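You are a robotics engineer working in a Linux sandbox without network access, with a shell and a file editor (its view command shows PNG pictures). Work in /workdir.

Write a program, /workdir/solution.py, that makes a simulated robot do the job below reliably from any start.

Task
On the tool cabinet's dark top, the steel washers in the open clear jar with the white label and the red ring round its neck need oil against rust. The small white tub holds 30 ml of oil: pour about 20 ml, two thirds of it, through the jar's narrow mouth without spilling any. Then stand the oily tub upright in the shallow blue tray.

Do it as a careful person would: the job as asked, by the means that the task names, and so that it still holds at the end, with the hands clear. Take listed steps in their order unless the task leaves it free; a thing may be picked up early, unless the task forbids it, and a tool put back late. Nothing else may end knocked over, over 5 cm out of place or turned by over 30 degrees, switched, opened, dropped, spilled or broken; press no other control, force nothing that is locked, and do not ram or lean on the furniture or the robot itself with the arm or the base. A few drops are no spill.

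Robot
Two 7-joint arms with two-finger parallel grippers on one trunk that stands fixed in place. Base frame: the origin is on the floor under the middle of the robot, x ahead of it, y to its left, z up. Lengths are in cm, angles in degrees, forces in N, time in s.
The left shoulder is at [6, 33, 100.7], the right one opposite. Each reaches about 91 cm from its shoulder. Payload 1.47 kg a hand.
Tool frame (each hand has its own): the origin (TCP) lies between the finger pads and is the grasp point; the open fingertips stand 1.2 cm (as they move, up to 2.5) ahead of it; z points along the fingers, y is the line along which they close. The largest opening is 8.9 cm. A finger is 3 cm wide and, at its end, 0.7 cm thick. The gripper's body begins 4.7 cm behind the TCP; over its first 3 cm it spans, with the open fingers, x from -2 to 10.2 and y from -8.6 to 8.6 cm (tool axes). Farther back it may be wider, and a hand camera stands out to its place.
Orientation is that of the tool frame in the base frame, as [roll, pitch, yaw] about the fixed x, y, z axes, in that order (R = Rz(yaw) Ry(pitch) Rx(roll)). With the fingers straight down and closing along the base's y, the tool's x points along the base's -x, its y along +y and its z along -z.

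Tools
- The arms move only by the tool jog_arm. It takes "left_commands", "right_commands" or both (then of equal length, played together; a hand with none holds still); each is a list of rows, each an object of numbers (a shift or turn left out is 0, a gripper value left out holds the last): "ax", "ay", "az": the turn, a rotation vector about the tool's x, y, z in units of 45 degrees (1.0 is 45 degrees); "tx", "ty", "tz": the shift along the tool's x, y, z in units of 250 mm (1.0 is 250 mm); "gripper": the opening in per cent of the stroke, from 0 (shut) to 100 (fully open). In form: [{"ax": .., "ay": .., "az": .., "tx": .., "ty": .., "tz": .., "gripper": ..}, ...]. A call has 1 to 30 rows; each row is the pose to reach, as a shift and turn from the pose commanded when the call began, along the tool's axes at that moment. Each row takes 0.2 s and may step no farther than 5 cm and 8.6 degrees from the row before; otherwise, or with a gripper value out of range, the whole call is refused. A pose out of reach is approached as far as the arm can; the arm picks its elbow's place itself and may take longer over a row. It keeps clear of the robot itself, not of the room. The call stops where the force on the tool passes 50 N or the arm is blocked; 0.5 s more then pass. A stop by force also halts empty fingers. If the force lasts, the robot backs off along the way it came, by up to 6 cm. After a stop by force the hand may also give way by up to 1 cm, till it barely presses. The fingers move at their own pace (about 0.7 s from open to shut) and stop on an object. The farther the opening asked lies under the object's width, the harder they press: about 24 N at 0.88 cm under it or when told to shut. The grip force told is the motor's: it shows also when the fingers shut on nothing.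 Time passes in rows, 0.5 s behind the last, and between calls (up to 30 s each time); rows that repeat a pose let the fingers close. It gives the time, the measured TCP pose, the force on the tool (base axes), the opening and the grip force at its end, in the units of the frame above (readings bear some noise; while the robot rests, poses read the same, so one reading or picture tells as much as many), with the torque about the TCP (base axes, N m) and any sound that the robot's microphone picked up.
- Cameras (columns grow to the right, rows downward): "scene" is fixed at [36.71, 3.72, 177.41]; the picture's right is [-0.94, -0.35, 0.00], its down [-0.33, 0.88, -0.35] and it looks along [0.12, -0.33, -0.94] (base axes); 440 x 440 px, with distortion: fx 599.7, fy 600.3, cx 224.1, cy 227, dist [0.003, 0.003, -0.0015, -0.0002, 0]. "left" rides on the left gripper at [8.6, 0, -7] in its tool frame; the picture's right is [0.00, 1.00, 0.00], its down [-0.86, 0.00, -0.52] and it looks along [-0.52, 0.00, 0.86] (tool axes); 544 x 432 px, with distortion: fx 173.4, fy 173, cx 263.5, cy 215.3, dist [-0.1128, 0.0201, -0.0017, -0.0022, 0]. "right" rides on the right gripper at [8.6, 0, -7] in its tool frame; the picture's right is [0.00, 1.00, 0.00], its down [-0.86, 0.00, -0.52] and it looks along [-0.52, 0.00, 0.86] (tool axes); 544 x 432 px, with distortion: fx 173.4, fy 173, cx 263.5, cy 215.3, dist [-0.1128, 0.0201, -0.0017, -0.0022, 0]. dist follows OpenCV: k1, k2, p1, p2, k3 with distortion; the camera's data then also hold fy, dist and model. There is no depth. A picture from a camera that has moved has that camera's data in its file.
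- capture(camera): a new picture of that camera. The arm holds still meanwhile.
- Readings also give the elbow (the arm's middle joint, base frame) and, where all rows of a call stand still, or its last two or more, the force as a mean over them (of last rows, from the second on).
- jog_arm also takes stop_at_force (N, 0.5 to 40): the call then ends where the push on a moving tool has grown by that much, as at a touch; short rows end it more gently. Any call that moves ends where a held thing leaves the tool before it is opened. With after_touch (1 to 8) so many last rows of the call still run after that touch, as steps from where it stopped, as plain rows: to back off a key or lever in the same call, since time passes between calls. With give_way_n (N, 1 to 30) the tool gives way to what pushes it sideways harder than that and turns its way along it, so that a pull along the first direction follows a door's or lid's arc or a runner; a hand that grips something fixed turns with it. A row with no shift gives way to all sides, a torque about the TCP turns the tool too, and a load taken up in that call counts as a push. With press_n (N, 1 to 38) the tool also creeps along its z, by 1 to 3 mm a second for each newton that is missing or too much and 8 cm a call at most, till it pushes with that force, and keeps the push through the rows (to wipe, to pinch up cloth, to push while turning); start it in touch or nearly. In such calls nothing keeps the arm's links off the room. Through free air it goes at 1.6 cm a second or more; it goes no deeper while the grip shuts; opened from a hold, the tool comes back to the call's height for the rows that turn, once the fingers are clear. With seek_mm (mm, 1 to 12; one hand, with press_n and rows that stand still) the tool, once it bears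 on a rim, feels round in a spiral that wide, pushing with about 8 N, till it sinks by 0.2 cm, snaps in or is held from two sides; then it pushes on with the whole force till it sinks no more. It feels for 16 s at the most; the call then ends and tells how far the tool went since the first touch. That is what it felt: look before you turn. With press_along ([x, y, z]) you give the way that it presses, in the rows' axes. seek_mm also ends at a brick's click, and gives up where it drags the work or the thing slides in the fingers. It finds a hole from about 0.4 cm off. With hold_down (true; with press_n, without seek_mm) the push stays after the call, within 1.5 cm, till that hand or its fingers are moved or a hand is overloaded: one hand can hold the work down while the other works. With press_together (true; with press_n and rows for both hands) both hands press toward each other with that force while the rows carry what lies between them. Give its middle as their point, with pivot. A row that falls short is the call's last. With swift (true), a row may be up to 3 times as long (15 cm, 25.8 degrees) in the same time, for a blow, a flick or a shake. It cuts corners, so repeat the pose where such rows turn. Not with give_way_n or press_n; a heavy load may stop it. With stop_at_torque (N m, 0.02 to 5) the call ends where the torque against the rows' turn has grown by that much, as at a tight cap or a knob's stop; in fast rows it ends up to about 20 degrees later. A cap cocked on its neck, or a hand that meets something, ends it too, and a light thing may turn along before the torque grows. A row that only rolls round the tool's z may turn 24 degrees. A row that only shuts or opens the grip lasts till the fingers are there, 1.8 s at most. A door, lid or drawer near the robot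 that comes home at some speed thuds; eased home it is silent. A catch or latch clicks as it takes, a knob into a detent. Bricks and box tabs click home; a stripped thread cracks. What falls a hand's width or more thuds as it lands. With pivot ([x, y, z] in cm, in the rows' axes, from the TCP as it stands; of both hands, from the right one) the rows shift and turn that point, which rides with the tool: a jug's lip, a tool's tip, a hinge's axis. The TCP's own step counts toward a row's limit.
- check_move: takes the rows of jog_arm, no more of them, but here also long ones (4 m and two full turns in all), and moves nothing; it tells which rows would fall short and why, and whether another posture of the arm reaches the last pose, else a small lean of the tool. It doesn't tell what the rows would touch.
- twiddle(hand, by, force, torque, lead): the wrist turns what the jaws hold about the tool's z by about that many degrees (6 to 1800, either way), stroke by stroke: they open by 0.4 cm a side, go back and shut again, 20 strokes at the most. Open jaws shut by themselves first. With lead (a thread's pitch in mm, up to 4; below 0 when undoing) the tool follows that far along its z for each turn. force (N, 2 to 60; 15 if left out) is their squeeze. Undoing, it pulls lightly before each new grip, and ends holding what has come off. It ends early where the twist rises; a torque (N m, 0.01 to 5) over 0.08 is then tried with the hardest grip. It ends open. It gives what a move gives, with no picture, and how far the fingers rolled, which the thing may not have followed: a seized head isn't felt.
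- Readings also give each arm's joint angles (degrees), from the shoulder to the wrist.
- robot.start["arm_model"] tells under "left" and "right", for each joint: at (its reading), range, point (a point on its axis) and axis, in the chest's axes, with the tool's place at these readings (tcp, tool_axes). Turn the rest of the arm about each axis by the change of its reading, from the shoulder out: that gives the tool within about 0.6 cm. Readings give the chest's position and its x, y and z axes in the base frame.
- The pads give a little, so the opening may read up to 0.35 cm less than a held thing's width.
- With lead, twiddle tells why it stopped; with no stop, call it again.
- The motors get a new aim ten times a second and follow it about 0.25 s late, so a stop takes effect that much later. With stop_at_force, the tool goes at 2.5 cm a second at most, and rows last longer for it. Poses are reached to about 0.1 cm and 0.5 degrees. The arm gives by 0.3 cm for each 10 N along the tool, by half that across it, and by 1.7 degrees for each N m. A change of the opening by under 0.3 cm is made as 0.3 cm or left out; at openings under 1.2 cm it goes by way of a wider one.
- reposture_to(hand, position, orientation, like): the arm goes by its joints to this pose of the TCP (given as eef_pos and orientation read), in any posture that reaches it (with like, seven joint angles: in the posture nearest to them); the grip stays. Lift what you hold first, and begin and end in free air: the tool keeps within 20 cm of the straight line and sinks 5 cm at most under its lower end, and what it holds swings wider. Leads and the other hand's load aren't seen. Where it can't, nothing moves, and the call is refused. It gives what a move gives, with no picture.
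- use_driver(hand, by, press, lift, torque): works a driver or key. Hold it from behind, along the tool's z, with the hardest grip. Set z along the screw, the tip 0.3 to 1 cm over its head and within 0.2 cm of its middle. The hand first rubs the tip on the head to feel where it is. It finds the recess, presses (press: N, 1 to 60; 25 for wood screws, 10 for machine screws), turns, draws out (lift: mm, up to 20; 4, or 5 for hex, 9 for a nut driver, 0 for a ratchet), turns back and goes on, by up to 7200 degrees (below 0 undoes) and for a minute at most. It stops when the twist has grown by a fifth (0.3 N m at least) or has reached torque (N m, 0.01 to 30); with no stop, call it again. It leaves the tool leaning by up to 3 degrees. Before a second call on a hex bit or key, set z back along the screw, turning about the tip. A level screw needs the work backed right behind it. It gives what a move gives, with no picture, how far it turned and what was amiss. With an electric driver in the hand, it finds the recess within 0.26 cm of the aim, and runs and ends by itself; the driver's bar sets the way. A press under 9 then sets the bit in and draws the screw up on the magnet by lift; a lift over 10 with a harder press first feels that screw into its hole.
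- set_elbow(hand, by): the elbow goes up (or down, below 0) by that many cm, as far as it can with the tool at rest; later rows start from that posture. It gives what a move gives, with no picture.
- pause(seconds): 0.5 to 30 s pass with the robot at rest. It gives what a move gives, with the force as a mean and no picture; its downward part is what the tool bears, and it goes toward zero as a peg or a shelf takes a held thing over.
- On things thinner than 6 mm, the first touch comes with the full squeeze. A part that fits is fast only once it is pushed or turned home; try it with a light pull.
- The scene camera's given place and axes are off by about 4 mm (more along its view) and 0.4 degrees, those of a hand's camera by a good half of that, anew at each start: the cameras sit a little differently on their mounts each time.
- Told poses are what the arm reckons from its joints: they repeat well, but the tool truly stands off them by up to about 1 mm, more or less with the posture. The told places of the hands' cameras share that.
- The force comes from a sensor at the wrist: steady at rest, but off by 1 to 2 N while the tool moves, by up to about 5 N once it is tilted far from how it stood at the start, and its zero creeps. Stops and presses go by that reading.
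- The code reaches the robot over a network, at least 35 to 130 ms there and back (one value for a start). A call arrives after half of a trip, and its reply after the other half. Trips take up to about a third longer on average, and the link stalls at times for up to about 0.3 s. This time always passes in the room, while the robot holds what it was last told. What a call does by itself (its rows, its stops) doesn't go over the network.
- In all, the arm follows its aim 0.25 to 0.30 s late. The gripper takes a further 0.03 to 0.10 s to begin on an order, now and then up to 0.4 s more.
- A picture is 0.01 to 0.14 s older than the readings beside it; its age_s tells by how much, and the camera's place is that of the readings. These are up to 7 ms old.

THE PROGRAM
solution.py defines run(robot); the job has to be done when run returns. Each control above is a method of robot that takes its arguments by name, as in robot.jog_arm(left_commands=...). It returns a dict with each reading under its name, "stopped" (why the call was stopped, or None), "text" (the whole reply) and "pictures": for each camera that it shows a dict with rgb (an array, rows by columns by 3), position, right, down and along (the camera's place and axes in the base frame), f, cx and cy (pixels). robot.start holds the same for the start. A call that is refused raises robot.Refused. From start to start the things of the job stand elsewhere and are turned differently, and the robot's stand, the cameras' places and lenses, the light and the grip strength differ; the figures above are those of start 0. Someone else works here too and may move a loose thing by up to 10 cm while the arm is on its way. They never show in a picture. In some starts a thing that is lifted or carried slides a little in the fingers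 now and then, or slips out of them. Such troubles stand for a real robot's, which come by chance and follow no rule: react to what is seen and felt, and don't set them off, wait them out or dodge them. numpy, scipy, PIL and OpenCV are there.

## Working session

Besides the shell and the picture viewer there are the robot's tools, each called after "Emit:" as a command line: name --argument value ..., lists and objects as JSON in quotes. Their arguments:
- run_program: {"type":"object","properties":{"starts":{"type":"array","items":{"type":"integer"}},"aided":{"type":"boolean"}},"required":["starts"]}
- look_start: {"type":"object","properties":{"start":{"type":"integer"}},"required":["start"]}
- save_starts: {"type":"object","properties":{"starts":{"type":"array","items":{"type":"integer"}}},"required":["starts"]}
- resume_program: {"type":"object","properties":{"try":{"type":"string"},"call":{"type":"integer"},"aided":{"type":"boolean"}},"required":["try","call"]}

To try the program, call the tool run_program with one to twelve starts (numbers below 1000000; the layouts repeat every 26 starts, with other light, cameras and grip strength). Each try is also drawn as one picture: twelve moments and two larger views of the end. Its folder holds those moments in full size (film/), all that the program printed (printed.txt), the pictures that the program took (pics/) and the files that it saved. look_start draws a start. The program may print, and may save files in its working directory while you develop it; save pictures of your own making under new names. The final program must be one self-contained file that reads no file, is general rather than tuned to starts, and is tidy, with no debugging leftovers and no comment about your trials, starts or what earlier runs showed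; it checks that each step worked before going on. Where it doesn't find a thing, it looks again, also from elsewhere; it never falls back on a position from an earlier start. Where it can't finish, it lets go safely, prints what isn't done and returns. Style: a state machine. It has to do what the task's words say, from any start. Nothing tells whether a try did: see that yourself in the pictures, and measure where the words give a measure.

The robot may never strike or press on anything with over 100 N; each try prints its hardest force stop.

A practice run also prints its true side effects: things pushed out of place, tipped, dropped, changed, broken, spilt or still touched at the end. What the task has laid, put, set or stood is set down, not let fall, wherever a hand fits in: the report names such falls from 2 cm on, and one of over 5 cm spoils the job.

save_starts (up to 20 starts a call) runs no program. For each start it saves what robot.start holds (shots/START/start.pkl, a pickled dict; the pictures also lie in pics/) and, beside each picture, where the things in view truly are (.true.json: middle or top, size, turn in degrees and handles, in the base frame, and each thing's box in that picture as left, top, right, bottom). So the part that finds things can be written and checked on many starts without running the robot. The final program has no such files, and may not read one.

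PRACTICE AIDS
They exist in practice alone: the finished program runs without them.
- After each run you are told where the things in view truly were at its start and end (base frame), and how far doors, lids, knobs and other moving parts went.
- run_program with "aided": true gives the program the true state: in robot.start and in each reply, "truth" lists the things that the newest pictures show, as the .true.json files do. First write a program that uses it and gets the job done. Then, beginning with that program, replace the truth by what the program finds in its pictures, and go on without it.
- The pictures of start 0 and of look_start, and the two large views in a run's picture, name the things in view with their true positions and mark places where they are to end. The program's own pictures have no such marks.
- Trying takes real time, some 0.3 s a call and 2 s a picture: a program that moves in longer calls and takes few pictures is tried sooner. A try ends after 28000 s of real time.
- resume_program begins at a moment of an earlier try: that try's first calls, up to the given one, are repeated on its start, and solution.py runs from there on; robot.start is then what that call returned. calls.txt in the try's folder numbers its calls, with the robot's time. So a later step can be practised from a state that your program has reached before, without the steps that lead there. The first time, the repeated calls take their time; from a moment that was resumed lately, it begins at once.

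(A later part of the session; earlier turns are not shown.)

```bash
cd /workdir/src; cat p0.py p1.py p2.py
```

```text
"""Pour two thirds of the oil from the white tub into the washer jar, then stand the tub in the blue tray.

The right arm does the job; the left one is only moved out of the way.
Lengths are in cm, angles in degrees, volumes in ml, places in the base frame.
"""
from collections import Counter

import cv2
import numpy as np
from scipy import ndimage, optimize
from scipy.spatial.transform import Rotation

UP = np.array([0.0, 0.0, 1.0])

# Sizes of the things.
TOP = 85.0                      # height of the cabinet
WALL_GAP = 7.0                  # room between the cabinet's right edge and the wall
TUB_RADIUS, TUB_HEIGHT = 3.5, 4.5
JAR_RADIUS, JAR_HEIGHT = 3.0, 9.3
RING_RADIUS, RING_HEIGHT = 2.33, 7.8
TRAY_SIZE, TRAY_HEIGHT = (15.0, 11.0), 1.8


class Trouble(Exception):
    """A step that cannot be made to work."""


# ---------------------------------------------------------------- geometry

def level(azimuth):
    """The horizontal unit vector with this azimuth."""
    a = np.radians(azimuth)
    return np.stack([np.cos(a), np.sin(a), np.zeros_like(a)], -1)


def turn(axis, angle):
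    return Rotation.from_rotvec(np.asarray(axis) * np.radians(angle)).as_matrix()


def tool_axes(heading, lean):
    """Fingers lean from straight down toward the heading, with the camera ahead and above."""
    return turn(UP, heading) @ turn([0, 1, 0], -lean) @ np.diag([1.0, -1.0, -1.0])


def azimuth_of(vector):
    return float(np.degrees(np.arctan2(vector[1], vector[0])))


def apart(a, b):
    """Horizontal distance."""
    return float(np.hypot(a[0] - b[0], a[1] - b[1]))


def spokes(normal, count):
    """Unit vectors spread evenly round the normal."""
    first = np.cross(normal, np.eye(3)[np.argmin(np.abs(normal))])
    first /= np.linalg.norm(first)
    a = np.linspace(0, 2 * np.pi, count, endpoint=False)[:, None]
    return np.cos(a) * first + np.sin(a) * np.cross(normal, first)


# ---------------------------------------------------------------- seeing

class View:
    """One picture with its camera, white-balanced and split into the colours that matter."""

    def __init__(self, picture):
        self.place = np.array(picture['position'], float)
        u, _, v = np.linalg.svd(np.column_stack([picture['right'], picture['down'], picture['along']]))
        self.axes = u @ v
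        self.focal = np.array([picture['f'], picture.get('fy', picture['f'])], float)
        self.middle = np.array([picture['cx'], picture['cy']], float)
        self.dist = np.array(picture.get('dist', np.zeros(5)), float)
        rgb = picture['rgb'].astype(np.float32)
        high, low = rgb.max(2), rgb.min(2)
        neutral = rgb[(high < 240) & (low > 25) & (high - low < 0.25 * high)]
        if len(neutral) > 500:
            rgb = rgb / np.median(neutral / neutral.mean(1, keepdims=True), 0)
        r, g, b = np.moveaxis(rgb, 2, 0)
        self.grey = rgb.mean(2)
        self.bright, self.white = rgb.max(2), rgb.min(2)
        self.red = (r - g - np.abs(g - b)) / (r + 30)
        self.blue = (b - np.maximum(r, 2 * g - b)) / (b + 20)
        self.yellow = (np.minimum(r, g) - b) / (g + 10)
        self.olive = (2 * g - r - b) / (self.grey + 10)

    def pixels(self, points):
        """Where the points show in the picture; far outside it if the camera does not face them."""
        q = (np.asarray(points, float) - self.place) @ self.axes
        depth = np.maximum(q[..., 2], 1e-3)
        x, y = q[..., 0] / depth, q[..., 1] / depth
        k1, k2, p1, p2, k3 = self.dist
        r2 = x * x + y * y
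        gain = 1 + r2 * (k1 + r2 * (k2 + r2 * k3))
        bent = np.stack([x * gain + 2 * p1 * x * y + p2 * (r2 + 2 * x * x),
                         y * gain + p1 * (r2 + 2 * y * y) + 2 * p2 * x * y], -1)
        return np.where((r2 < 5)[..., None], bent * self.focal + self.middle, -100.0)

    def sample(self, image, points, outside=0.0):
        uv = self.pixels(points)
        return ndimage.map_coordinates(image, [uv[..., 1], uv[..., 0]], order=1, cval=outside)

    def onto_plane(self, points, origin, normal):
        """Slide the points along their lines of sight onto a plane."""
        rays = points - self.place
        return self.place + rays * ((origin - self.place) @ normal / (rays @ normal))[..., None]


class Grid:
    """A horizontal raster over the space in front of the robot."""

    def __init__(self, step, x=(35.0, 105.0), y=(-62.0, 32.0)):
        self.step = step
        self.xy = np.stack(np.meshgrid(np.arange(*x, step), np.arange(*y, step), indexing='ij'), -1)

    def at(self, z):
        return np.dstack([self.xy, np.full(self.xy.shape[:2], z)])

    def round_each(self, image, radius, count=16):
        """For every cell, the image's values on a circle round it."""
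        return np.stack([cv2.warpAffine(image, np.array([[1, 0, dy], [0, 1, dx]]), image.shape[::-1],
                                        flags=cv2.INTER_LINEAR | cv2.WARP_INVERSE_MAP)
                         for dx, dy, _ in spokes(UP, count) * radius / self.step])

    def peak(self, score, z):
        cell = np.unravel_index(np.argmax(score), score.shape)
        return np.r_[self.xy[cell], z], float(score[cell])


FINE, COARSE = Grid(0.3), Grid(1.0)


def ring_score(view):
    """High where a thin red circle of the ring's size lies at the ring's height; a red disc scores nothing."""
    red = np.clip(view.sample(view.red, FINE.at(TOP + RING_HEIGHT)), 0, 0.3)
    band = np.percentile(FINE.round_each(ndimage.maximum_filter(red, 2), RING_RADIUS), 25, axis=0)
    return band - FINE.round_each(red, 1.0, 8).mean(0) - FINE.round_each(red, 3.5, 8).mean(0)


def tub_score(view):
    """High where a bright colourless rim of the tub's size stands out round something yellow."""
    points = FINE.at(TOP + TUB_HEIGHT)
    white = np.log(view.sample(view.white, points) + 10)
    yellow = np.clip(view.sample(view.yellow, points), 0, 0.4)
    contrast = FINE.round_each(white, TUB_RADIUS - 0.3) - FINE.round_each(white, TUB_RADIUS + 0.7)
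    rim = np.percentile(contrast, (25, 50), axis=0).mean(0)
    oil = ndimage.uniform_filter(yellow, 11) - np.median(FINE.round_each(yellow, TUB_RADIUS), axis=0)
    return np.clip(rim, 0, 1) * np.clip(oil / 0.1, 0, 1)


def slope_along(values, steps, blur):
    """The slope of each row of values, smoothed over about `blur` cm."""
    return np.gradient(ndimage.gaussian_filter1d(values, blur / (steps[1] - steps[0]), axis=1), steps, axis=1)


def fit_circle(view, centre, radius, find_offsets, spans):
    """Fit the place of a level circle of known size; gives it and the share of its length that agrees."""
    out = spokes(UP, 60)
    share = 0.0
    for span in spans:
        steps = np.linspace(-span, span, 41)
        offsets, good = find_offsets(centre + out[:, None] * (radius + steps)[:, None], steps)
        if good.sum() < 20:
            return centre, 0.0
        seen = (centre + out * (radius + offsets)[:, None])[good]

        def misfit(c):
            return np.linalg.norm(view.onto_plane(seen, c, UP) - c, axis=1) - radius

        centre = optimize.least_squares(misfit, centre, loss='cauchy', f_scale=span / 8).x
        share = np.sum(np.abs(misfit(centre)) < 0.12) / len(out)
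    return centre, share


def fit_ring(view, guess):
    def middle_of_red(points, steps):
        red = view.sample(view.red, points)
        peak = red.max(1, keepdims=True)
        weight = np.clip(red - 0.4 * peak, 0, None) + 1e-9
        return weight @ steps / weight.sum(1), peak[:, 0] > max(0.06, 0.4 * np.percentile(peak, 75))

    return fit_circle(view, guess, RING_RADIUS, middle_of_red, (1.0, 0.7, 0.7))


def fit_rim(view, guess):
    def outer_edge(points, steps):
        white = view.sample(view.white, points)
        fall = -slope_along(white, steps, 0.05) / (white.max(1, keepdims=True) + 10)
        return steps[fall.argmax(1)], fall.max(1) > 0.5

    return fit_circle(view, guess, TUB_RADIUS, outer_edge, (0.9, 0.45, 0.3))


def find_circle(view, score, least, height, fit):
    """The foot of the thing whose circle, at this height over the top, best bears out a peak of the score."""
    best, best_share = None, 0.65
    for _ in range(6):
        guess, strength = FINE.peak(score, TOP + height)
        if strength < least:
            break
        score = np.where(np.linalg.norm(FINE.xy - guess[:2], axis=2) < 1.5, 0, score)
        centre, share = fit(guess)
        if share > best_share and abs(centre[2] - guess[2]) < 0.5 + 0.05 * (view.place[2] - guess[2]):
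            best, best_share = view.onto_plane(centre, guess, UP) - height * UP, share
    return best


def find_jar(view):
    return find_circle(view, ring_score(view), 0.05, RING_HEIGHT, lambda guess: fit_ring(view, guess))


def find_tub(view):
    return find_circle(view, tub_score(view), 0.18, TUB_HEIGHT, lambda guess: fit_rim(view, guess))


def find_tray(view):
    """The middle and the long side's azimuth of a blue rectangle of the tray's size, or None."""
    blue = view.sample(view.blue, FINE.at(TOP + TRAY_HEIGHT - 0.5)) > 0.25
    labels, count = ndimage.label(ndimage.binary_opening(blue))
    if not count:
        return None
    largest = FINE.xy[labels == 1 + np.argmax(np.bincount(labels.ravel())[1:])]
    middle, size, angle = cv2.minAreaRect(largest.astype(np.float32))
    excess = np.sort(size)[::-1] - TRAY_SIZE
    if excess.min() < -1.0 or excess.max() > 3.0:
        return None
    return np.r_[middle, TOP, angle if size[0] > size[1] else angle + 90]


def bare_top(view, seeds):
    """Mask of the dark top: the smooth, colourless, darkish stretch of the picture that holds the seeds."""
    soft = np.log(cv2.GaussianBlur(view.grey, (0, 0), 1.2) + 12)
    shades = view.sample(soft, seeds, np.nan)
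    if np.isfinite(shades).sum() < 20:
        return np.zeros(soft.shape, bool)
    shade = np.nanpercentile(shades, 35)
    tint = cv2.GaussianBlur(view.bright / (view.grey + 12), (0, 0), 1.2)
    uv = np.round(view.pixels(seeds[shades < shade + 0.2])).astype(int)
    slope = np.hypot(*np.gradient(soft))
    grain = np.clip(2.5 * np.median(slope[uv[:, 1], uv[:, 0]]), 0.04, 0.055)
    plain = (slope < grain) & (soft < shade + 0.9) & (tint < 1.0)
    labels, _ = ndimage.label(ndimage.binary_opening(plain, np.ones((3, 3))))
    hits = np.bincount(labels[uv[:, 1], uv[:, 0]])
    return ndimage.binary_closing(np.isin(labels, 1 + np.flatnonzero(hits[1:] >= 0.15 * len(uv))), np.ones((4, 4)))


class Room:
    """What the hand must keep off: the wall, and whatever hides the top in all views."""

    LAYERS = 36

    def __init__(self, views, tub, jar):
        cells = COARSE.at(TOP)
        space = cells[:, :, None] + np.arange(self.LAYERS)[:, None] * UP
        free = np.zeros(space.shape[:3], bool)
        seeds = np.concatenate([thing + spokes(UP, 24) * r for thing in (tub, jar) for r in (6, 9, 12)])
        sightings = np.zeros(cells.shape[:2], int)
        for view in views:
            top = bare_top(view, seeds)
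            sightings += view.sample(top.astype(float), cells) > 0.5
            free |= view.sample((top | (view.blue > 0.25)).astype(float), space) > 0.5
        bare = COARSE.xy[sightings >= 2]
        if len(bare) < 300:
            raise Trouble('the top of the cabinet does not show')
        front, right = np.minimum(np.percentile(bare, 1.0, axis=0) - 1.5, np.minimum(tub, jar)[:2] - 4.0)
        self.wall = right - WALL_GAP
        standing = ~free & (np.cumsum(free, 2) <= 0.25 * np.arange(self.LAYERS))
        standing &= ((cells[..., 0] > front + 3) & (cells[..., 1] > right + 3))[..., None]
        for thing in (tub, jar):
            standing[np.linalg.norm(COARSE.xy - thing[:2], axis=2) < 6.5] = False
        standing = ndimage.binary_opening(standing, np.ones((3, 3, 2)))
        self.distance = ndimage.distance_transform_edt(~standing) - 0.5

    def clearance(self, points):
        index = np.moveaxis(points - COARSE.at(TOP)[0, 0], -1, 0)
        return ndimage.map_coordinates(self.distance, index, order=1, cval=50.0)


# ---------------------------------------------------------------- planning

GRIP_LEAN = 45.0                # the hand's lean while the tub is upright; the camera then looks into the tub
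GRIP_HEIGHT = 3.8               # of the TCP over the tub's foot
CARRY_HEIGHT = JAR_HEIGHT + 2.7  # of the tub's foot over the top
AIM_TILT, FULL_TILT = 33.0, 70.0
MAST = np.array([-9.0, 0.0])    # the robot's own post, behind the shoulders


def between(start, end, shares):
    """Poses on the straight way from one pose (place, axes) to another."""
    shares = np.asarray(shares)[:, None]
    swing = Rotation.from_matrix(start[1].T @ end[1]).as_rotvec()
    return list(zip(start[0] + shares * (end[0] - start[0]),
                    start[1] @ Rotation.from_rotvec(shares * swing).as_matrix()))


def raised(pose, height):
    return pose[0] + height * UP, pose[1]


class Hold:
    """How the tub sits in the hand: its rim's middle and its axis, in the tool frame."""

    def __init__(self, rim=None, axis=None):
        self.axis = tool_axes(0, GRIP_LEAN).T @ UP if axis is None else axis
        self.rim = self.axis * (TUB_HEIGHT - GRIP_HEIGHT) if rim is None else rim

    def tub(self, pose):
        """The rim's middle and the axis in the base frame, with the hand at this pose."""
        return pose[0] + pose[1] @ self.rim, pose[1] @ self.axis

    def frame(self, side):
        """The tub's axes in the tool frame; the first points `side` degrees left of the hand's heading."""
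        ahead = np.cross(self.axis, [0.0, 1.0, 0.0])
        out = turn(self.axis, side) @ ahead / np.linalg.norm(ahead)
        return np.column_stack([out, np.cross(self.axis, out), self.axis])

    def upright(self, foot, heading):
        """The hand's pose that has the tub standing upright on this point."""
        axes = turn(UP, heading) @ self.frame(0).T
        return foot + TUB_HEIGHT * UP - axes @ self.rim, axes

    def tilted(self, lip, azimuth, side, tilt):
        """The hand's pose that has the tub tilted toward the azimuth, its lowest rim point at `lip`."""
        frame = self.frame(side)
        axes = turn(UP, azimuth) @ turn([0, 1, 0], tilt) @ frame.T
        return lip - axes @ (self.rim + TUB_RADIUS * frame[:, 0]), axes


class Pour:
    """One way of bringing the tub's lip over the jar's mouth."""

    def __init__(self, azimuth, side, heading):
        self.azimuth, self.side, self.heading = azimuth, side, heading

    def standby(self, hold, jar):
        return hold.upright(jar - level(self.azimuth) * (TUB_RADIUS + 5.0) + CARRY_HEIGHT * UP, self.heading)

    def pose(self, hold, jar, tilt):
        """The lip is over the mouth's middle, as low as the tub's wall allows over the mouth's near edge."""
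        height = max(2.4, 0.8 + 2.2 / np.tan(np.radians(tilt)))
        return hold.tilted(jar + (JAR_HEIGHT + height) * UP, self.azimuth, self.side, tilt)


def hand_spheres(gap):
    """Spheres (x, y, z, radius) in the tool frame that enclose the hand at this opening."""
    half, ahead = gap / 2, 0.65 * (8.9 - gap)
    finger = [(x, half + y, ahead + z, r) for x in (-1.0, 1.0) for y, z, r in
              ((0.4, 0.8, 0.55), (0.5, -0.8, 0.65), (1.0, -2.4, 0.85), (1.9, -3.7, 0.95), (2.7, -4.9, 1.0))]
    finger += [(x, half + 2.8, ahead - 6.5, 1.3) for x in (-0.7, 0.7)]
    side = finger + [(0, 3.2, -6.9, 2.3), (0, 1.8, -9.5, 3.9)]
    middle = [(0, 0, -6.9, 2.3), (8.6, 0, -8.0, 2.9), (0, 0, -14, 4.3), (0, 0, -20, 4.3), (0, 0, -26, 4.3)]
    return np.array(side + [(x, -y, z, r) for x, y, z, r in side] + middle)


class Planner:
    """Tries many ways through on a model of the right arm and rates them by reach and clearance."""

    def __init__(self, start):
        model, chest = start['arm_model']['right'], np.array(start['chest position'])
        self.rest, self.limits = np.array(model['at']), np.array(model['range'])
        self.points = np.array(model['point']) + chest
        self.hinges = np.array(model['axis']) / np.linalg.norm(model['axis'], axis=1, keepdims=True)
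        self.tcp = np.array(model['tcp']) + chest
        self.axes = Rotation.from_matrix(np.array(model['tool_axes']).T).as_matrix()

    def bearing(self, place):
        """The azimuth of a place as seen from the shoulder."""
        return azimuth_of(place[:2] - self.points[0, :2])

    def forward(self, joints):
        spin, shift = np.tile(np.eye(3), (len(joints), 1, 1)), np.zeros((len(joints), 3))
        points, hinges = [], []
        for k, (point, hinge) in enumerate(zip(self.points, self.hinges)):
            points.append(spin @ point + shift)
            hinges.append(spin @ hinge)
            spin = spin @ turn(hinge, joints[:, k:k + 1] - self.rest[k])
            shift = points[-1] - spin @ point
        return spin @ self.tcp + shift, spin @ self.axes, np.stack(points, 1), np.stack(hinges, 1)

    def track(self, joints, place, axes):
        """The least change of the joints that reaches the poses, as the arm itself would choose it."""
        for _ in range(3):
            tcp, now, points, hinges = self.forward(joints)
            swing = Rotation.from_matrix(axes @ now.transpose(0, 2, 1)).as_rotvec()
            error = np.hstack([place - tcp, 20 * swing])[..., None]
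            jacobian = np.concatenate([np.cross(hinges, tcp[:, None] - points), 20 * hinges], 2)
            square = jacobian.transpose(0, 2, 1) @ jacobian + 0.3 * np.eye(6)
            joints = joints + np.clip(np.degrees(jacobian @ np.linalg.solve(square, error))[..., 0], -15, 15)
        return joints

    def margins(self, joints, place, spheres, room, jar):
        """For each way, by how much it keeps each kind of trouble away at this moment."""
        tcp, axes, points, hinges = self.forward(joints)
        centres, radii = tcp[:, None] + spheres[:, :3] @ axes.transpose(0, 2, 1), spheres[:, 3]
        arm = np.stack([points[:, 3] - 8.5 * hinges[:, 3], points[:, 3], points[:, 5] - 17 * hinges[:, 4],
                        points[:, 5] - 5.5 * hinges[:, 5], points[:, 5]], 1)
        wall = np.minimum((arm[..., 1] - [5.3, 5.5, 4.8, 4.5, 4.5]).min(1), (centres[..., 1] - radii).min(1))
        beside = np.linalg.norm(centres[..., :2] - jar[:2], axis=2) - JAR_RADIUS
        above = centres[..., 2] - TOP - JAR_HEIGHT
        to_jar = np.where((beside > 0) & (above > 0), np.hypot(beside, above), np.maximum(beside, above))
        return dict(wall=wall - room.wall,
                    clutter=(room.clearance(centres) - radii).min(1),
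                    jar=(to_jar - radii).min(1),
                    mast=np.linalg.norm(points[:, 2:4, :2] - MAST, axis=2).min(1) - 9.0,
                    elbow=joints[:, 3] - 23.0,
                    limits=np.minimum(joints - self.limits[:, 0], self.limits[:, 1] - joints).min(1),
                    reach=1.0 - np.linalg.norm(tcp - place, axis=1))

    def choose(self, joints, ways, extra, spheres, room, jar):
        """The index of the best way (each a list of poses) and whether it is safe."""
        wanted = dict(wall=(3.5, 3.0), clutter=(4.0, 1.0), jar=(2.0, 3.0), mast=(4.0, 2.0), elbow=(32.0, 4.0),
                      limits=(15.0, 3.0), reach=(0.8, 10.0))
        shares = np.linspace(0, 1, 11)[1:]
        poses = [[pose for a, b in zip(way, way[1:]) for pose in between(a, b, shares)] for way in ways]
        joints = np.broadcast_to(np.asarray(joints, float), (len(ways), 7))
        least, travel = {}, np.zeros(len(ways))
        for moment in zip(*poses):
            place, axes = map(np.array, zip(*moment))
            before, joints = joints, self.track(joints, place, axes)
            travel += np.linalg.norm(joints - before, axis=1)
            for kind, margin in self.margins(joints, place, spheres, room, jar).items():
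                least[kind] = np.minimum(least.get(kind, np.inf), margin)
        cost = travel / 400 + np.asarray(extra)
        for kind, (margin, weight) in wanted.items():
            cost += weight * np.clip(1 - least[kind] / margin, 0, 3) ** 2
        safe = np.all([least[kind] > 0 for kind in wanted], axis=0)
        best = int(np.argmin(cost + 100 * ~safe))
        return best, bool(safe[best])
```

```bash
cd /workdir/src; cat p3.py; cat dev_tail.py dev_swing.py
```

```text
# ---------------------------------------------------------------- the held tub

# The rim shows as rings of light and shade. For each of their edges on the far and on the near side: its radius, and
# whether the picture gets lighter (1), darker (-1) or either (0) outward across it.
FAR_EDGES, NEAR_EDGES = ((3.13, 1), (3.38, -1)), ((2.87, -1), (3.135, 1), (3.5, 0))
RIM_QUORUM = 55                     # of about 100 points on these edges, so many must fit
BOWL = 3.1, 2.42, 4.6               # the tub's inside: its radius at the top and at the floor, and its depth
GAUGE_GAIN, GAUGE_MARGIN = 1.04, 1.9  # the oil's thin margin shows no colour


def rim_probes(view, axis):
    """For points along the rim's edges, clear of the fingers: the way outward, the radius and the sense."""
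    rows = np.array([(*out, *edge) for out in spokes(axis, 72) if abs(out @ view.axes[:, 1]) > 0.4
                     for edge in (NEAR_EDGES if out @ view.axes[:, 1] > 0 else FAR_EDGES)])
    return rows[:, :3], rows[:, 3], rows[:, 4]


def likeliest_rim(view, guess, axis):
    """The place near the guess where the picture best shows the rim's edges, and how well; it hardly slides up."""
    step, reach, half = 0.06, 25, 100
    plane, offsets = spokes(axis, 4)[:2], np.arange(-half, half + 1)
    patch = guess + step * np.stack(np.meshgrid(offsets, offsets, indexing='ij'), -1) @ plane
    change = np.stack(np.gradient(ndimage.gaussian_filter(np.log(view.sample(view.grey, patch) + 10), 1.0), step), -1)
    change /= np.linalg.norm(change, axis=2, keepdims=True) + 0.4
    oily = ndimage.gaussian_filter(view.sample(view.olive, patch), 1.5) > 0.18
    change[ndimage.binary_dilation(oily, iterations=3)] = 0
    outs, radii, senses = rim_probes(view, axis)
    scales, size = np.arange(0.78, 1.2, 0.012), 2 * reach + 1
    score = np.zeros((len(scales), size, size))
    for out, radius, sense in zip(outs @ plane.T, radii, senses):
        match = (sense * (change @ out) if sense else 0.7 * np.abs(change @ out)) / len(outs)
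        for k, (i, j) in enumerate(np.round(half - reach + np.outer(scales, out) * radius / step).astype(int)):
            score[k] += match[i:i + size, j:j + size]
    window = slice(half - reach, half + reach + 1)
    places = view.place + (patch[window, window] - view.place) / scales[:, None, None, None]
    doubt = 0.04 * np.linalg.norm(places - guess, axis=3) + 0.25 * np.clip((places - guess) @ axis - 0.5, 0, None)
    best = np.unravel_index(np.argmax(score - doubt), score.shape)
    return places[best], score[best]


def rim_edges(view, rim, axis):
    """Points whose lines of sight meet the two outer edges of the rim, each with the radius of its edge."""
    outs, radii, senses = rim_probes(view, axis)
    steps = np.linspace(-0.15, 0.15, 31)
    points = rim + outs[:, None] * (radii[:, None] + steps)[..., None]
    rise = slope_along(np.log(view.sample(view.grey, points) + 10), steps, 0.04)
    match = np.where(senses[:, None] == 0, np.abs(rise), senses[:, None] * rise)
    best = match.argmax(1)
    good = (match.max(1) > 0.4) & (best > 0) & (best < len(steps) - 1) & (radii > 3)
    return points[good, best[good]], radii[good]


def off_rim(view, edges, rim, axis):
    points, radii = edges
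    return np.linalg.norm(view.onto_plane(points, rim, axis) - rim, axis=1) - radii


def oil_edge(view, rim, axis):
    """Points whose lines of sight meet the edge of the oil; None if no oil shows."""
    out, radii = spokes(axis, 60), np.arange(0.0, 2.9, 0.03)
    opening = rim + out[:, None] * radii[:, None]
    olive = view.sample(view.olive, opening)
    wall, oil = np.median(olive[:, -5:]), np.percentile(olive, 85)
    if oil - wall < 0.08:
        return None
    middle = np.average(opening.reshape(-1, 3), axis=0, weights=((olive > (wall + oil) / 2) * radii).ravel())
    radii = np.arange(0.3, 3.1, 0.02)
    rays = middle + out[:, None] * radii[:, None]
    inside = np.linalg.norm(rays - rim, axis=2) < 3.0
    rough = np.cumsum((view.sample(view.olive, rays) - wall - 0.35 * (oil - wall)) * inside, 1).argmax(1)
    colour = ndimage.gaussian_filter1d(view.sample((view.olive - wall) * (view.grey + 10), rays), 0.5, 0, mode='wrap')
    fall = -slope_along(colour, radii, 0.07) * inside * (np.abs(radii - radii[rough, None]) < 0.3)
    return middle + out * radii[fall.argmax(1), None]


def off_bowl(view, shore, rim, axis, surface):
    """How far each point of the oil's edge is from the tub's inside, with the oil's surface at this height."""
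    offset = view.onto_plane(shore, surface * UP, UP) - rim
    depth = -offset @ axis
    off_wall = np.linalg.norm(offset + depth[:, None] * axis, axis=1) - bowl_radius(depth)
    return np.maximum(off_wall, (depth - BOWL[2]) / max(0.2, np.hypot(*axis[:2])))


def bowl_radius(depth):
    return BOWL[0] + (BOWL[1] - BOWL[0]) * depth / BOWL[2]


def oil_volume(rim, axis, surface):
    depth = np.linspace(0, BOWL[2], 121)[1::2]
    radius = bowl_radius(depth)
    chord = np.clip((rim[2] - depth * axis[2] - surface) / (np.hypot(*axis[:2]) + 1e-6) / radius, -1, 1)
    areas = radius ** 2 * (np.arccos(chord) - chord * np.sqrt(1 - chord ** 2))
    return GAUGE_GAIN * BOWL[2] * areas.mean() + GAUGE_MARGIN


def find_held_rim(view, guess, axis):
    """The middle of the held tub's rim, or None."""
    rim, score = likeliest_rim(view, guess, axis)
    if score < 0.42:
        return None
    for loss in ('soft_l1', 'cauchy'):
        edges = rim_edges(view, rim, axis)
        rim = optimize.least_squares(lambda c: off_rim(view, edges, c, axis), rim, loss=loss, f_scale=0.04).x
    return rim if np.sum(np.abs(off_rim(view, edges, rim, axis)) < 0.07) >= RIM_QUORUM else None


def gauge(view, rim, axis):
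    """Fit the tilted tub to its rim and to the level oil's edge: its rim, axis and oil volume, or None."""
    shore = oil_edge(view, rim, axis)
    if shore is None:
        return None

    def unpack(x):
        leaning = axis + x[3:5] @ spokes(axis, 4)[:2]
        return x[:3], leaning / np.linalg.norm(leaning), x[5]

    def misfit(x, edges):
        return np.r_[off_rim(view, edges, *unpack(x)[:2]), off_bowl(view, shore, *unpack(x))]

    surface = min(rim[2] - np.arange(1.0, 5.5, 0.1), key=lambda z: np.abs(off_bowl(view, shore, rim, axis, z)).sum())
    x = np.r_[rim, 0.0, 0.0, surface]
    for loss in ('soft_l1', 'soft_l1', 'cauchy'):
        edges = rim_edges(view, *unpack(x)[:2])
        x = optimize.least_squares(misfit, x, args=(edges,), loss=loss, f_scale=0.04).x
    rim_errors, shore_errors = np.split(np.abs(misfit(x, edges)), [-len(shore)])
    if np.sum(rim_errors < 0.07) < RIM_QUORUM or np.mean(shore_errors < 0.12) < 0.55:
        return None
    return *unpack(x)[:2], oil_volume(*unpack(x))


def tray_in_place(view, tray, pose, hold):
    """Whether the blue that shows round the held tub and the hand agrees with the tray's known place."""
    points = FINE.at(TOP + TRAY_HEIGHT - 0.5)
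    offset = np.abs((points - tray[:3]) @ turn(UP, tray[3]))[..., :2] - np.array(TRAY_SIZE) / 2
    outside = offset.max(2)
    points, outside = points[outside < 10], outside[outside < 10]
    rim, axis = hold.tub(pose)
    in_sight = np.linalg.norm(view.onto_plane(points, rim, axis) - rim, axis=1) > TUB_RADIUS + 0.3
    rays = (points - view.place) / np.linalg.norm(points - view.place, axis=1, keepdims=True)
    for *centre, radius in hand_spheres(2 * TUB_RADIUS):
        toward = pose[0] + pose[1] @ centre - view.place
        if np.linalg.norm(toward) > radius + 2:
            in_sight &= (np.linalg.norm(np.cross(rays, toward), axis=1) > radius + 0.4) | (rays @ toward < 0)
    blue = view.sample(view.blue, points)
    stray = np.sum((blue > 0.3) & (outside > 1.5)) * FINE.step ** 2
    bare = np.sum((blue <= 0.2) & in_sight & (outside < -1.0)) * FINE.step ** 2
    return stray < 4 and bare < 8


# ---- dev
import pickle
np.set_printoptions(precision=2, suppress=True, linewidth=200)
class Dev(Job):
    def __init__(self, robot):
        super().__init__(robot); self.log = []; self.tag = ''; self.trace = []
    def view(self, camera):
        import inspect
        r = self.robot.capture(camera=camera)
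        names = [f.function for f in inspect.stack()[1:5] if f.function not in ('look', 'note', 'run', '<module>')]
        self.log.append(dict(cam=camera, pic=r['pictures'][camera], truth=r.get('truth'), ra={k: v for k, v in self.hand.reading.items() if k not in ('pictures', 'arm_model', 'truth')}, tag=self.tag or names[0],
                             hold=self.hold and (self.hold.rim, self.hold.axis), way=self.way and vars(self.way), tub=self.tub, jar=self.jar, tray=self.tray, fill=self.fill, left=self.left))
        if not self.trace or self.trace[-1] != names[0]: self.trace.append(names[0])
        return View(r['pictures'][camera])
    def check_pour(self):
        out = super().check_pour()
        self.trace.append('[%.1f deg: %.1f>%.1f]' % (self.reached, self.fill, self.left))
        return out
    def run(self):
        try: super().run()
        finally:
            pickle.dump(self.log, open('log.pkl', 'wb')); print(' '.join(self.trace))
def run(robot):
    Dev(robot).run()

class Swing(Dev):
    def grasp(self):
        if self.visits[self.grasp] > 1: return super().grasp()
        import os; n = int(os.getcwd().split('start')[-1]); p = (8, 14, 20, 26)[n % 4]; self.trace.append('SWING%d' % p)
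        h = Hold(axis=tool_axes(0, GRIP_LEAN - p).T @ UP)
        for height in (4.0, 0.0):
            self.hand.move(Hold().upright(self.tub + height * UP, self.heading), pace=0.7, stop_at_force=6)
            self.note(self.view('right'))
        self.hand.move(h.upright(self.tub, self.heading), pace=0.7, stop_at_force=6)
        self.hand.grip(SQUEEZE_GAP); self.hold, self.extra_tilt = Hold(), 0.0
        self.rise(); self.hand.wait(1.0)
        return self.carry
    def check_hold(self, view):
        out = super().check_hold(view)
        return None if self.left is None and not self.lost() else out
    def measure_fill(self, view):
        return True
def run(robot):
    Swing(robot).run()
```

```bash
cd /workdir/src; cat p4.py
```

```text
# ---------------------------------------------------------------- moving

class Hand:
    """Moves one hand through poses in the base frame and keeps its latest readings."""

    def __init__(self, robot, side):
        self.robot, self.side, self.reading = robot, side, robot.start

    def read(self, name):
        return np.array(self.reading[f'{self.side}_{name}'], float)

    @property
    def pose(self):
        return self.read('eef_pos'), Rotation.from_euler('xyz', self.read('orientation'), degrees=True).as_matrix()

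    def jog(self, rows, **options):
        self.reading = self.robot.jog_arm(**{f'{self.side}_commands': rows}, **options)
        return not self.reading['stopped']

    def play(self, poses, **options):
        """One row for each pose; false if the arm was stopped."""
        for first in range(0, len(poses), 30):
            place, axes = self.pose
            rows = [np.r_[axes.T @ (p - place) / 25, Rotation.from_matrix(axes.T @ a).as_rotvec(degrees=True) / 45]
                    for p, a in poses[first:first + 30]]
            if not self.jog([dict(zip(('tx', 'ty', 'tz', 'ax', 'ay', 'az'), row.tolist())) for row in rows], **options):
                return False
        return True

    def move(self, pose, pace=1.8, swing=3.5, **options):
        """Go straight to a pose, easing in and out; true if the hand got there."""
        start = self.pose
        angle = np.degrees(Rotation.from_matrix(start[1].T @ pose[1]).magnitude())
        count = int(max(2, np.ceil(np.linalg.norm(pose[0] - start[0]) / pace), np.ceil(angle / swing)))
        t = np.arange(1, count + 1) / count
        return self.play(between(start, pose, t * t * (3 - 2 * t)), **options) and self.is_at(pose)

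    def is_at(self, pose):
        place, axes = self.pose
        return np.linalg.norm(pose[0] - place) < 0.8 and Rotation.from_matrix(axes.T @ pose[1]).magnitude() < 0.07

    def reposture(self, pose, like):
        angles = Rotation.from_matrix(pose[1]).as_euler('xyz', degrees=True)
        self.reading = self.robot.reposture_to(hand=self.side, position=pose[0].tolist(), orientation=angles.tolist(),
                                               like=list(map(float, like)))
        return not self.reading['stopped']

    def grip(self, gap):
        self.jog([{'gripper': min(100.0, gap / 0.089)}])

    def wait(self, seconds):
        self.reading = self.robot.pause(seconds=seconds)


# ---------------------------------------------------------------- the job

READY = np.array([50.0, -25.0, 112.0]), tool_axes(0, 35)
POSTURES = np.array([[-16, -34, 24, 134, 13, 43, 1], [-37, -41, 38, 133, 32, 48, -13],
                     [-51, -50, 45, 131, 46, 56, -23], [-63, -60, 48, 130, 58, 67, -30]], float)
LOOKOUTS = [(50, -18, 112), (50, -2, 112), (50, -32, 112), (45, -10, 108), (54, -18, 116), (45, -30, 108)]
LEFT_PARK = np.array([32.0, 32.0, 120.0])
OPEN_GAP, RELEASE_GAP, SQUEEZE_GAP = 8.4, 8.1, 5.6
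MOVED = 1.5                     # a thing seen farther than this from where it was calls for a new plan
SLID, SWUNG = 1.0, 6.0          # a tub that has slid or swung farther in the fingers is set down and taken anew
MAX_REGRIPS = 3
FILL, SHARE, LEEWAY = 30.0, 2 / 3, 2.5
DRY_TILT, ML_PER_DEGREE = 71.8, 1.0     # tilted by t, the tub holds back (DRY_TILT - t) * ML_PER_DEGREE
POUR_STEP = 2.0                 # tilt per row: brisk enough for one stream, as a trickle scatters along the lip
AXIS_NOISE = 0.035              # of the gauged axis, in radians


class Job:
    """A state machine: each state is a method that does one step, checks it and returns the next state."""

    MAX_VISITS = 8

    def __init__(self, robot):
        self.robot = robot
        self.hand = Hand(robot, 'right')
        self.planner = Planner(robot.start)
        self.tub = self.jar = self.tray = self.room = None
        self.overview = {}          # where the scene camera last saw the things
        self.hold = None            # set while the tub is in the hand
        self.heading = 0.0          # of the hand while the tub is upright
        self.way = None             # the chosen Pour
        self.spot = None            # where the tub is to be set down
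        self.fill = FILL            # what the tub held at first
        self.left = None            # what it holds, once pouring has begun
        self.extra_tilt = 0.0       # what this hold has proved to need over the reckoned tilt
        self.reached = 0.0          # the tilt that the last pour got to
        self.visits = Counter()
        self.poured = self.placed = False

    def run(self):
        state = self.make_room
        try:
            while state:
                self.visits[state] += 1
                if self.visits[state] > self.MAX_VISITS:
                    raise Trouble(f'the step "{state.__name__}" keeps failing')
                state = state()
        except Exception as reason:
            print(f'Giving up: {reason}.')
            self.let_go()
        self.report()

    # ---- helpers

    def view(self, camera):
        return View(self.robot.capture(camera=camera)['pictures'][camera])

    def note(self, view, before=()):
        """Find the things in the view and take over their places, save those that it showed just so before."""
        finders = dict(jar=find_jar, tray=find_tray) if self.hold else dict(tub=find_tub, jar=find_jar, tray=find_tray)
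        seen = {name: place for name, find in finders.items() if (place := find(view)) is not None}
        for name, place in seen.items():
            if name not in before or np.abs(place - before[name]).max() > 0.5:
                setattr(self, name, place)
        return seen

    def look(self):
        """Look with both cameras. The scene camera is the less exact, so it counts only where it shows a change."""
        seen = self.note(self.view('scene'), self.overview)
        self.overview.update(seen)
        return {**seen, **self.note(self.view('right'))}

    def go(self, pose, **options):
        if not self.hand.move(pose, **options) and not self.lost():
            raise Trouble(f'the arm did not get through ({self.hand.reading["stopped"] or "out of reach"})')

    def choose(self, ways, extra, gap, joints=None):
        joints = self.hand.read('joint angles') if joints is None else joints
        return self.planner.choose(joints, ways, extra, hand_spheres(gap), self.room, self.jar)

    def lost(self):
        """Whether the tub should be in the hand and is not."""
        return self.hold is not None and not SQUEEZE_GAP + 0.3 < self.hand.read('finger_gap') < 2 * TUB_RADIUS + 0.5

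    def tub_in_tray(self):
        offset = np.abs(turn(UP, -self.tray[3]) @ (self.tub - self.tray[:3]))[:2]
        return bool(np.all(offset < np.array(TRAY_SIZE) / 2 - 2.5))

    def rise(self):
        """Go straight up till the hand and its load clear the jar."""
        pose = self.hand.pose
        missing = TOP + CARRY_HEIGHT + GRIP_HEIGHT - pose[0][2]
        if missing > 0.3:
            self.go(raised(pose, missing), pace=1.0)

    def measure_hold(self, view):
        """Update where the tub sits in the hand; false if it does not show there."""
        pose = self.hand.pose
        rim = find_held_rim(view, *self.hold.tub(pose))
        if rim is not None:
            self.hold = Hold(pose[1].T @ (rim - pose[0]), self.hold.axis)
        return rim is not None

    def check_hold(self, view):
        """The state that mends a lost or insecure hold, or None if the job can go on."""
        if self.lost():
            return self.recover
        secure = self.measure_hold(view) and np.linalg.norm(self.hold.rim - Hold().rim) < SLID
        return None if secure or self.poured or self.visits[self.regrip] >= MAX_REGRIPS else self.regrip

    def measure_fill(self, view):
        """From the full, tilted tub: how much it holds and how far it has turned in the fingers."""
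        pose = self.hand.pose
        reading = gauge(view, *self.hold.tub(pose))
        if reading is None or abs(reading[2] - FILL) > FILL / 4:
            return False
        rim, axis, self.fill = reading
        slip = pose[1].T @ axis - self.hold.axis
        trust = slip @ slip / (slip @ slip + AXIS_NOISE ** 2)
        axis = self.hold.axis + trust * slip
        rim = self.hold.rim + trust * (pose[1].T @ (rim - pose[0]) - self.hold.rim)
        self.hold = Hold(rim, axis / np.linalg.norm(axis))
        return True

    def measure_rest(self):
        """What the tub still holds, gauged over the jar at a tilt short of flowing; None if it does not show."""
        for tilt in (AIM_TILT, AIM_TILT + 5, AIM_TILT - 5):
            self.go(self.way.pose(self.hold, self.jar, tilt), pace=0.8, swing=2.0)
            self.hand.wait(1.5)
            if self.lost():
                return None
            view = self.view('right')
            reading = self.measure_hold(view) and gauge(view, *self.hold.tub(self.hand.pose))
            if reading:
                return reading[2]
        print('The oil left in the tub does not show; it is reckoned from the tilt.')
        return None

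    def bring_over(self, spots, costs):
        """Carry the tub over the best of the spots, with the hand turned clear of the jar and the clutter."""
        options = [(spot, self.planner.bearing(spot) + yaw, cost)
                   for spot, cost in zip(spots, costs) for yaw in range(-90, 91, 10)]
        above = [self.hold.upright(spot + CARRY_HEIGHT * UP, heading) for spot, heading, _ in options]
        ways = [[self.hand.pose, pose, raised(pose, -CARRY_HEIGHT), pose] for pose in above]
        best, safe = self.choose(ways, [cost for *_, cost in options], RELEASE_GAP)
        if safe:
            self.spot, self.heading, _ = options[best]
            self.go(above[best])
        return safe

    def lower_to(self, height, pace=0.7):
        """Bring the tub's foot to this height over its spot; false if it met something on the way."""
        return self.hand.move(self.hold.upright(self.spot + height * UP, self.heading), pace=pace, stop_at_force=5)

    def touch_down(self):
        """Lower the tub till it meets something; true if that is at about the height of the top."""
        if self.lower_to(3.0) and self.lower_to(1.2, pace=0.4):
            sunk = self.hold.upright(self.spot - 1.3 * UP, self.heading)
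            self.hand.play(between(self.hand.pose, sunk, np.arange(1, 26) / 25), stop_at_force=3)
        foot = self.hold.tub(self.hand.pose)[0][2] - TUB_HEIGHT
        return bool(self.hand.reading['stopped']) and not self.lost() and foot < TOP + 1.3

    def release(self):
        self.hand.grip(RELEASE_GAP)
        self.hold = None
        self.rise()

    # ---- states

    def make_room(self):
        left = Hand(self.robot, 'left')
        if not left.move((LEFT_PARK, left.pose[1]), pace=3.0):
            raise Trouble('the left arm could not be moved aside')
        if not self.hand.reposture(READY, POSTURES[1]):
            raise Trouble('the right arm could not be brought over the cabinet')
        return self.survey

    def survey(self):
        """Look at the top from several places with the empty hand; from all of them if it is not the first time."""
        self.rise()
        self.tub = None
        views = [self.view('scene')]
        self.overview = self.note(views[0])
        for count, place in enumerate(LOOKOUTS, 1):
            self.go((np.array(place, float), READY[1]), pace=3.0, swing=5.0)
            views.append(self.view('right'))
            self.note(views[-1])
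            missing = [name for name in ('tub', 'jar', 'tray') if getattr(self, name) is None]
            if count >= 3 and not missing and self.visits[self.survey] == 1:
                break
        if 'tub' in missing or 'jar' in missing:
            raise Trouble(f'cannot find the {" or the ".join(missing)}')
        self.placed = self.poured and 'tray' not in missing and self.tub_in_tray()
        if self.placed:
            return None
        self.room = Room(views, self.tub, self.jar)
        return self.take_posture

    def grasp_ways(self, start):
        headings, hold = np.arange(-60.0, 76.0, 5.0), Hold()
        above = [hold.upright(self.tub + CARRY_HEIGHT * UP, heading) for heading in headings]
        ways = [[start, pose, raised(pose, -CARRY_HEIGHT), pose] for pose in above]
        return headings, ways, 0.2 * ((headings - self.planner.bearing(self.tub)) / 45) ** 2

    def take_posture(self):
        """Swing the elbow to where it leaves most room between the wall and the jar."""
        headings, ways, extra = self.grasp_ways(READY)
        count = len(POSTURES)
        best, safe = self.choose(ways * count, np.tile(extra, count), OPEN_GAP, np.repeat(POSTURES, len(ways), 0))
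        if not safe:
            if self.visits[self.survey] > 1:
                raise Trouble('there is no safe way to the tub')
            return self.survey
        self.go(READY, pace=3.0, swing=5.0)
        if not self.hand.reposture(READY, POSTURES[best // len(ways)]):
            raise Trouble('the arm was stopped while changing its posture')
        return self.reach

    def reach(self):
        """Hover over the tub and see that it and the jar are still where they were."""
        headings, ways, extra = self.grasp_ways(self.hand.pose)
        best, safe = self.choose(ways, extra, OPEN_GAP)
        if not safe:
            return self.take_posture
        self.heading = headings[best]
        self.hand.grip(OPEN_GAP)
        self.go(ways[best][1], pace=2.5, swing=5.0)
        tub, jar = self.tub, self.jar
        if 'tub' not in self.look():
            return self.survey
        return self.reach if max(apart(tub, self.tub), apart(jar, self.jar)) > MOVED else self.grasp

    def grasp(self):
        """Come down round the tub, looking once more on the way and before the fingers shut."""
        for height in (4.0, 0.0):
            tub, jar = self.tub, self.jar
            arrived = self.hand.move(Hold().upright(tub + height * UP, self.heading), pace=0.7, stop_at_force=6)
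            seen = self.look() if height else self.note(self.view('right'))
            if not arrived or 'tub' not in seen or apart(tub, self.tub) > 0.8 or apart(jar, self.jar) > MOVED:
                self.rise()
                return self.reach if 'tub' in self.look() else self.survey
        self.hand.grip(SQUEEZE_GAP)
        self.hold, self.extra_tilt = Hold(), 0.0
        return self.recover if self.lost() else self.lift

    def lift(self):
        self.rise()
        self.hand.wait(1.0)
        return self.check_hold(self.view('right')) or (self.deliver if self.poured else self.carry)

    def regrip(self):
        """The tub has shifted in the fingers: stand it back in its old place."""
        if self.bring_over([self.tub], [0.0]) and self.touch_down():
            return self.recover
        return self.lift

    def recover(self):
        """The tub stands or has left the fingers: get clear of it and look where it is."""
        if self.lost():
            print('The fingers are empty. If the tub fell, oil may be spilt.')
        self.release()
        return self.reach if 'tub' in self.look() else self.survey

    def search(self, name):
        """Carry the tub from lookout to lookout till the named thing is seen."""
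        self.rise()
        if name in self.look():
            return
        for x, y, z in LOOKOUTS:
            headings = np.arange(-30.0, 61.0, 15.0)
            ways = [[self.hand.pose, self.hold.upright(np.array([x, y, z - GRIP_HEIGHT]), h)] for h in headings]
            best, safe = self.choose(ways, (headings / 90) ** 2, 2 * TUB_RADIUS)
            if safe:
                self.heading = headings[best]
                self.go(ways[best][1])
                if self.lost() or name in self.look():
                    return
        raise Trouble(f'cannot find the {name}')

    def carry(self):
        """Bring the upright tub up to the jar, from the side that suits the arm best."""
        self.search('jar')
        if self.lost():
            return self.recover
        hold, jar, bearing = self.hold, self.jar, self.planner.bearing(self.jar)
        pours = [Pour(bearing + yaw + side, side, bearing + np.clip(yaw, -early, early))
                 for side in (0, -15, 15, -30, 30) for yaw in range(-80, 81, 10) for early in (15, 40)]
        tilts = (AIM_TILT, 50.0, FULL_TILT, AIM_TILT)
        ways = [[self.hand.pose, p.standby(hold, jar), *(p.pose(hold, jar, t) for t in tilts), p.standby(hold, jar)]
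                for p in pours]
        best, safe = self.choose(ways, [abs(p.side) / 50 for p in pours], 6.7)
        if not safe:
            raise Trouble('there is no safe way to pour')
        self.way, self.heading = pours[best], pours[best].heading
        self.go(ways[best][1])
        self.hand.wait(1.0)
        view = self.view('right')
        self.note(view)
        return self.check_hold(view) or (self.carry if apart(jar, self.jar) > MOVED else self.aim)

    def aim(self):
        """Tilt the tub short of flowing and set its lip over the mouth, both seen in one picture."""
        for attempt in range(5):
            self.go(self.way.pose(self.hold, self.jar, AIM_TILT), pace=0.8, swing=2.0)
            self.hand.wait(1.5)
            view, jar = self.view('right'), self.jar
            if self.check_hold(view) or 'jar' not in self.note(view) or apart(jar, self.jar) > MOVED:
                break
            ready = self.left is not None or self.measure_fill(view) or attempt >= 2
            if ready and np.linalg.norm(self.way.pose(self.hold, self.jar, AIM_TILT)[0] - self.hand.pose[0]) < 0.3:
                return self.pour
        if self.lost():
            return self.recover
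        self.go(self.way.standby(self.hold, jar), pace=1.0, swing=2.5)
        return self.carry

    def tilt_tub(self, start, end, step):
        tilts = np.linspace(start, end, int(np.ceil(abs(end - start) / step)) + 1)[1:]
        return self.hand.play([self.way.pose(self.hold, self.jar, tilt) for tilt in tilts])

    def pour(self):
        """Tilt to where the tub holds back just what is to stay in it, let the oil run out, and tilt back."""
        keep = (1 - SHARE) * self.fill
        if self.tilt_tub(AIM_TILT, min(FULL_TILT, DRY_TILT - keep / ML_PER_DEGREE + self.extra_tilt), POUR_STEP):
            self.hand.wait(3.0)
        if self.lost():
            return self.recover
        self.reached = np.degrees(np.arccos(self.hold.tub(self.hand.pose)[1][2]))
        self.tilt_tub(max(self.reached, AIM_TILT + 1), AIM_TILT, 2.5)
        return self.check_pour

    def check_pour(self):
        """Gauge what is left. A little too much calls for more tilt, a tub that has swung for a new grip."""
        expected = min(self.fill, (DRY_TILT + self.extra_tilt - self.reached) * ML_PER_DEGREE)
        gauged = self.measure_rest()
        self.left = expected if gauged is None else gauged
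        if self.lost():
            return self.recover
        self.extra_tilt += min(self.left - expected, 10.0) / ML_PER_DEGREE
        swung = (gauged is None or self.extra_tilt > SWUNG) and self.visits[self.regrip] < MAX_REGRIPS
        if not swung and self.left > (1 - SHARE) * self.fill + LEEWAY:
            return self.aim
        self.poured = not swung
        self.go(self.way.standby(self.hold, self.jar), pace=1.0, swing=2.5)
        if self.lost():
            return self.recover
        return self.regrip if swung else self.deliver

    def deliver(self):
        """Bring the tub over the tray."""
        self.search('tray')
        if self.lost():
            return self.recover
        shifts = np.array([(along, across, 0) for along in (0, -2, 2) for across in (0, -0.6, 0.6)])
        if not self.bring_over(self.tray[:3] + shifts @ turn(UP, self.tray[3]).T, np.abs(shifts) @ [0.1, 0.5, 0]):
            raise Trouble('there is no safe way to the tray')
        return self.set_down

    def set_down(self):
        """Lower the tub till it bears on the tray's floor, after seeing that the tray is still there."""
        for height in (CARRY_HEIGHT, TRAY_HEIGHT + 2.0):
            arrived = self.lower_to(height)
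            view = self.view('right')
            if self.check_hold(view):
                return self.recover
            jar = find_jar(view)
            if not arrived or not tray_in_place(view, self.tray, self.hand.pose, self.hold) or (
                    jar is not None and apart(jar, self.jar) > MOVED):
                return self.deliver
        if not self.touch_down():
            return self.recover if self.lost() else self.deliver
        self.release()
        return self.verify

    def verify(self):
        """See the tub standing inside the tray, and take the hand away."""
        if 'tub' not in self.look():
            return self.survey
        if not self.tub_in_tray():
            return self.reach
        self.placed = True
        self.go(raised(self.hand.pose, 5.0))
        return None

    # ---- the end

    def let_go(self):
        """Stand the tub back where it was picked up, if it is still held, and lift the hand clear."""
        try:
            if self.hold and not self.lost():
                self.rise()
                self.spot = self.tub
                self.lower_to(CARRY_HEIGHT)
                self.touch_down()
            self.release()
        except (Trouble, self.robot.Refused) as reason:
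            print(f'Could not get clear: {reason}.')

    def report(self):
        if self.left is None:
            print('Not done: no oil is poured into the jar.')
        else:
            right = abs(self.left - (1 - SHARE) * self.fill) < 2 * LEEWAY
            print(f'{"Done" if right else "Not done as asked"}: about {self.fill - self.left:.0f} ml '
                  f'of {self.fill:.0f} ml are poured into the jar.')
        print('Done: the tub stands in the tray.' if self.placed else 'Not done: the tub is not standing in the tray.')


def run(robot):
    Job(robot).run()
```

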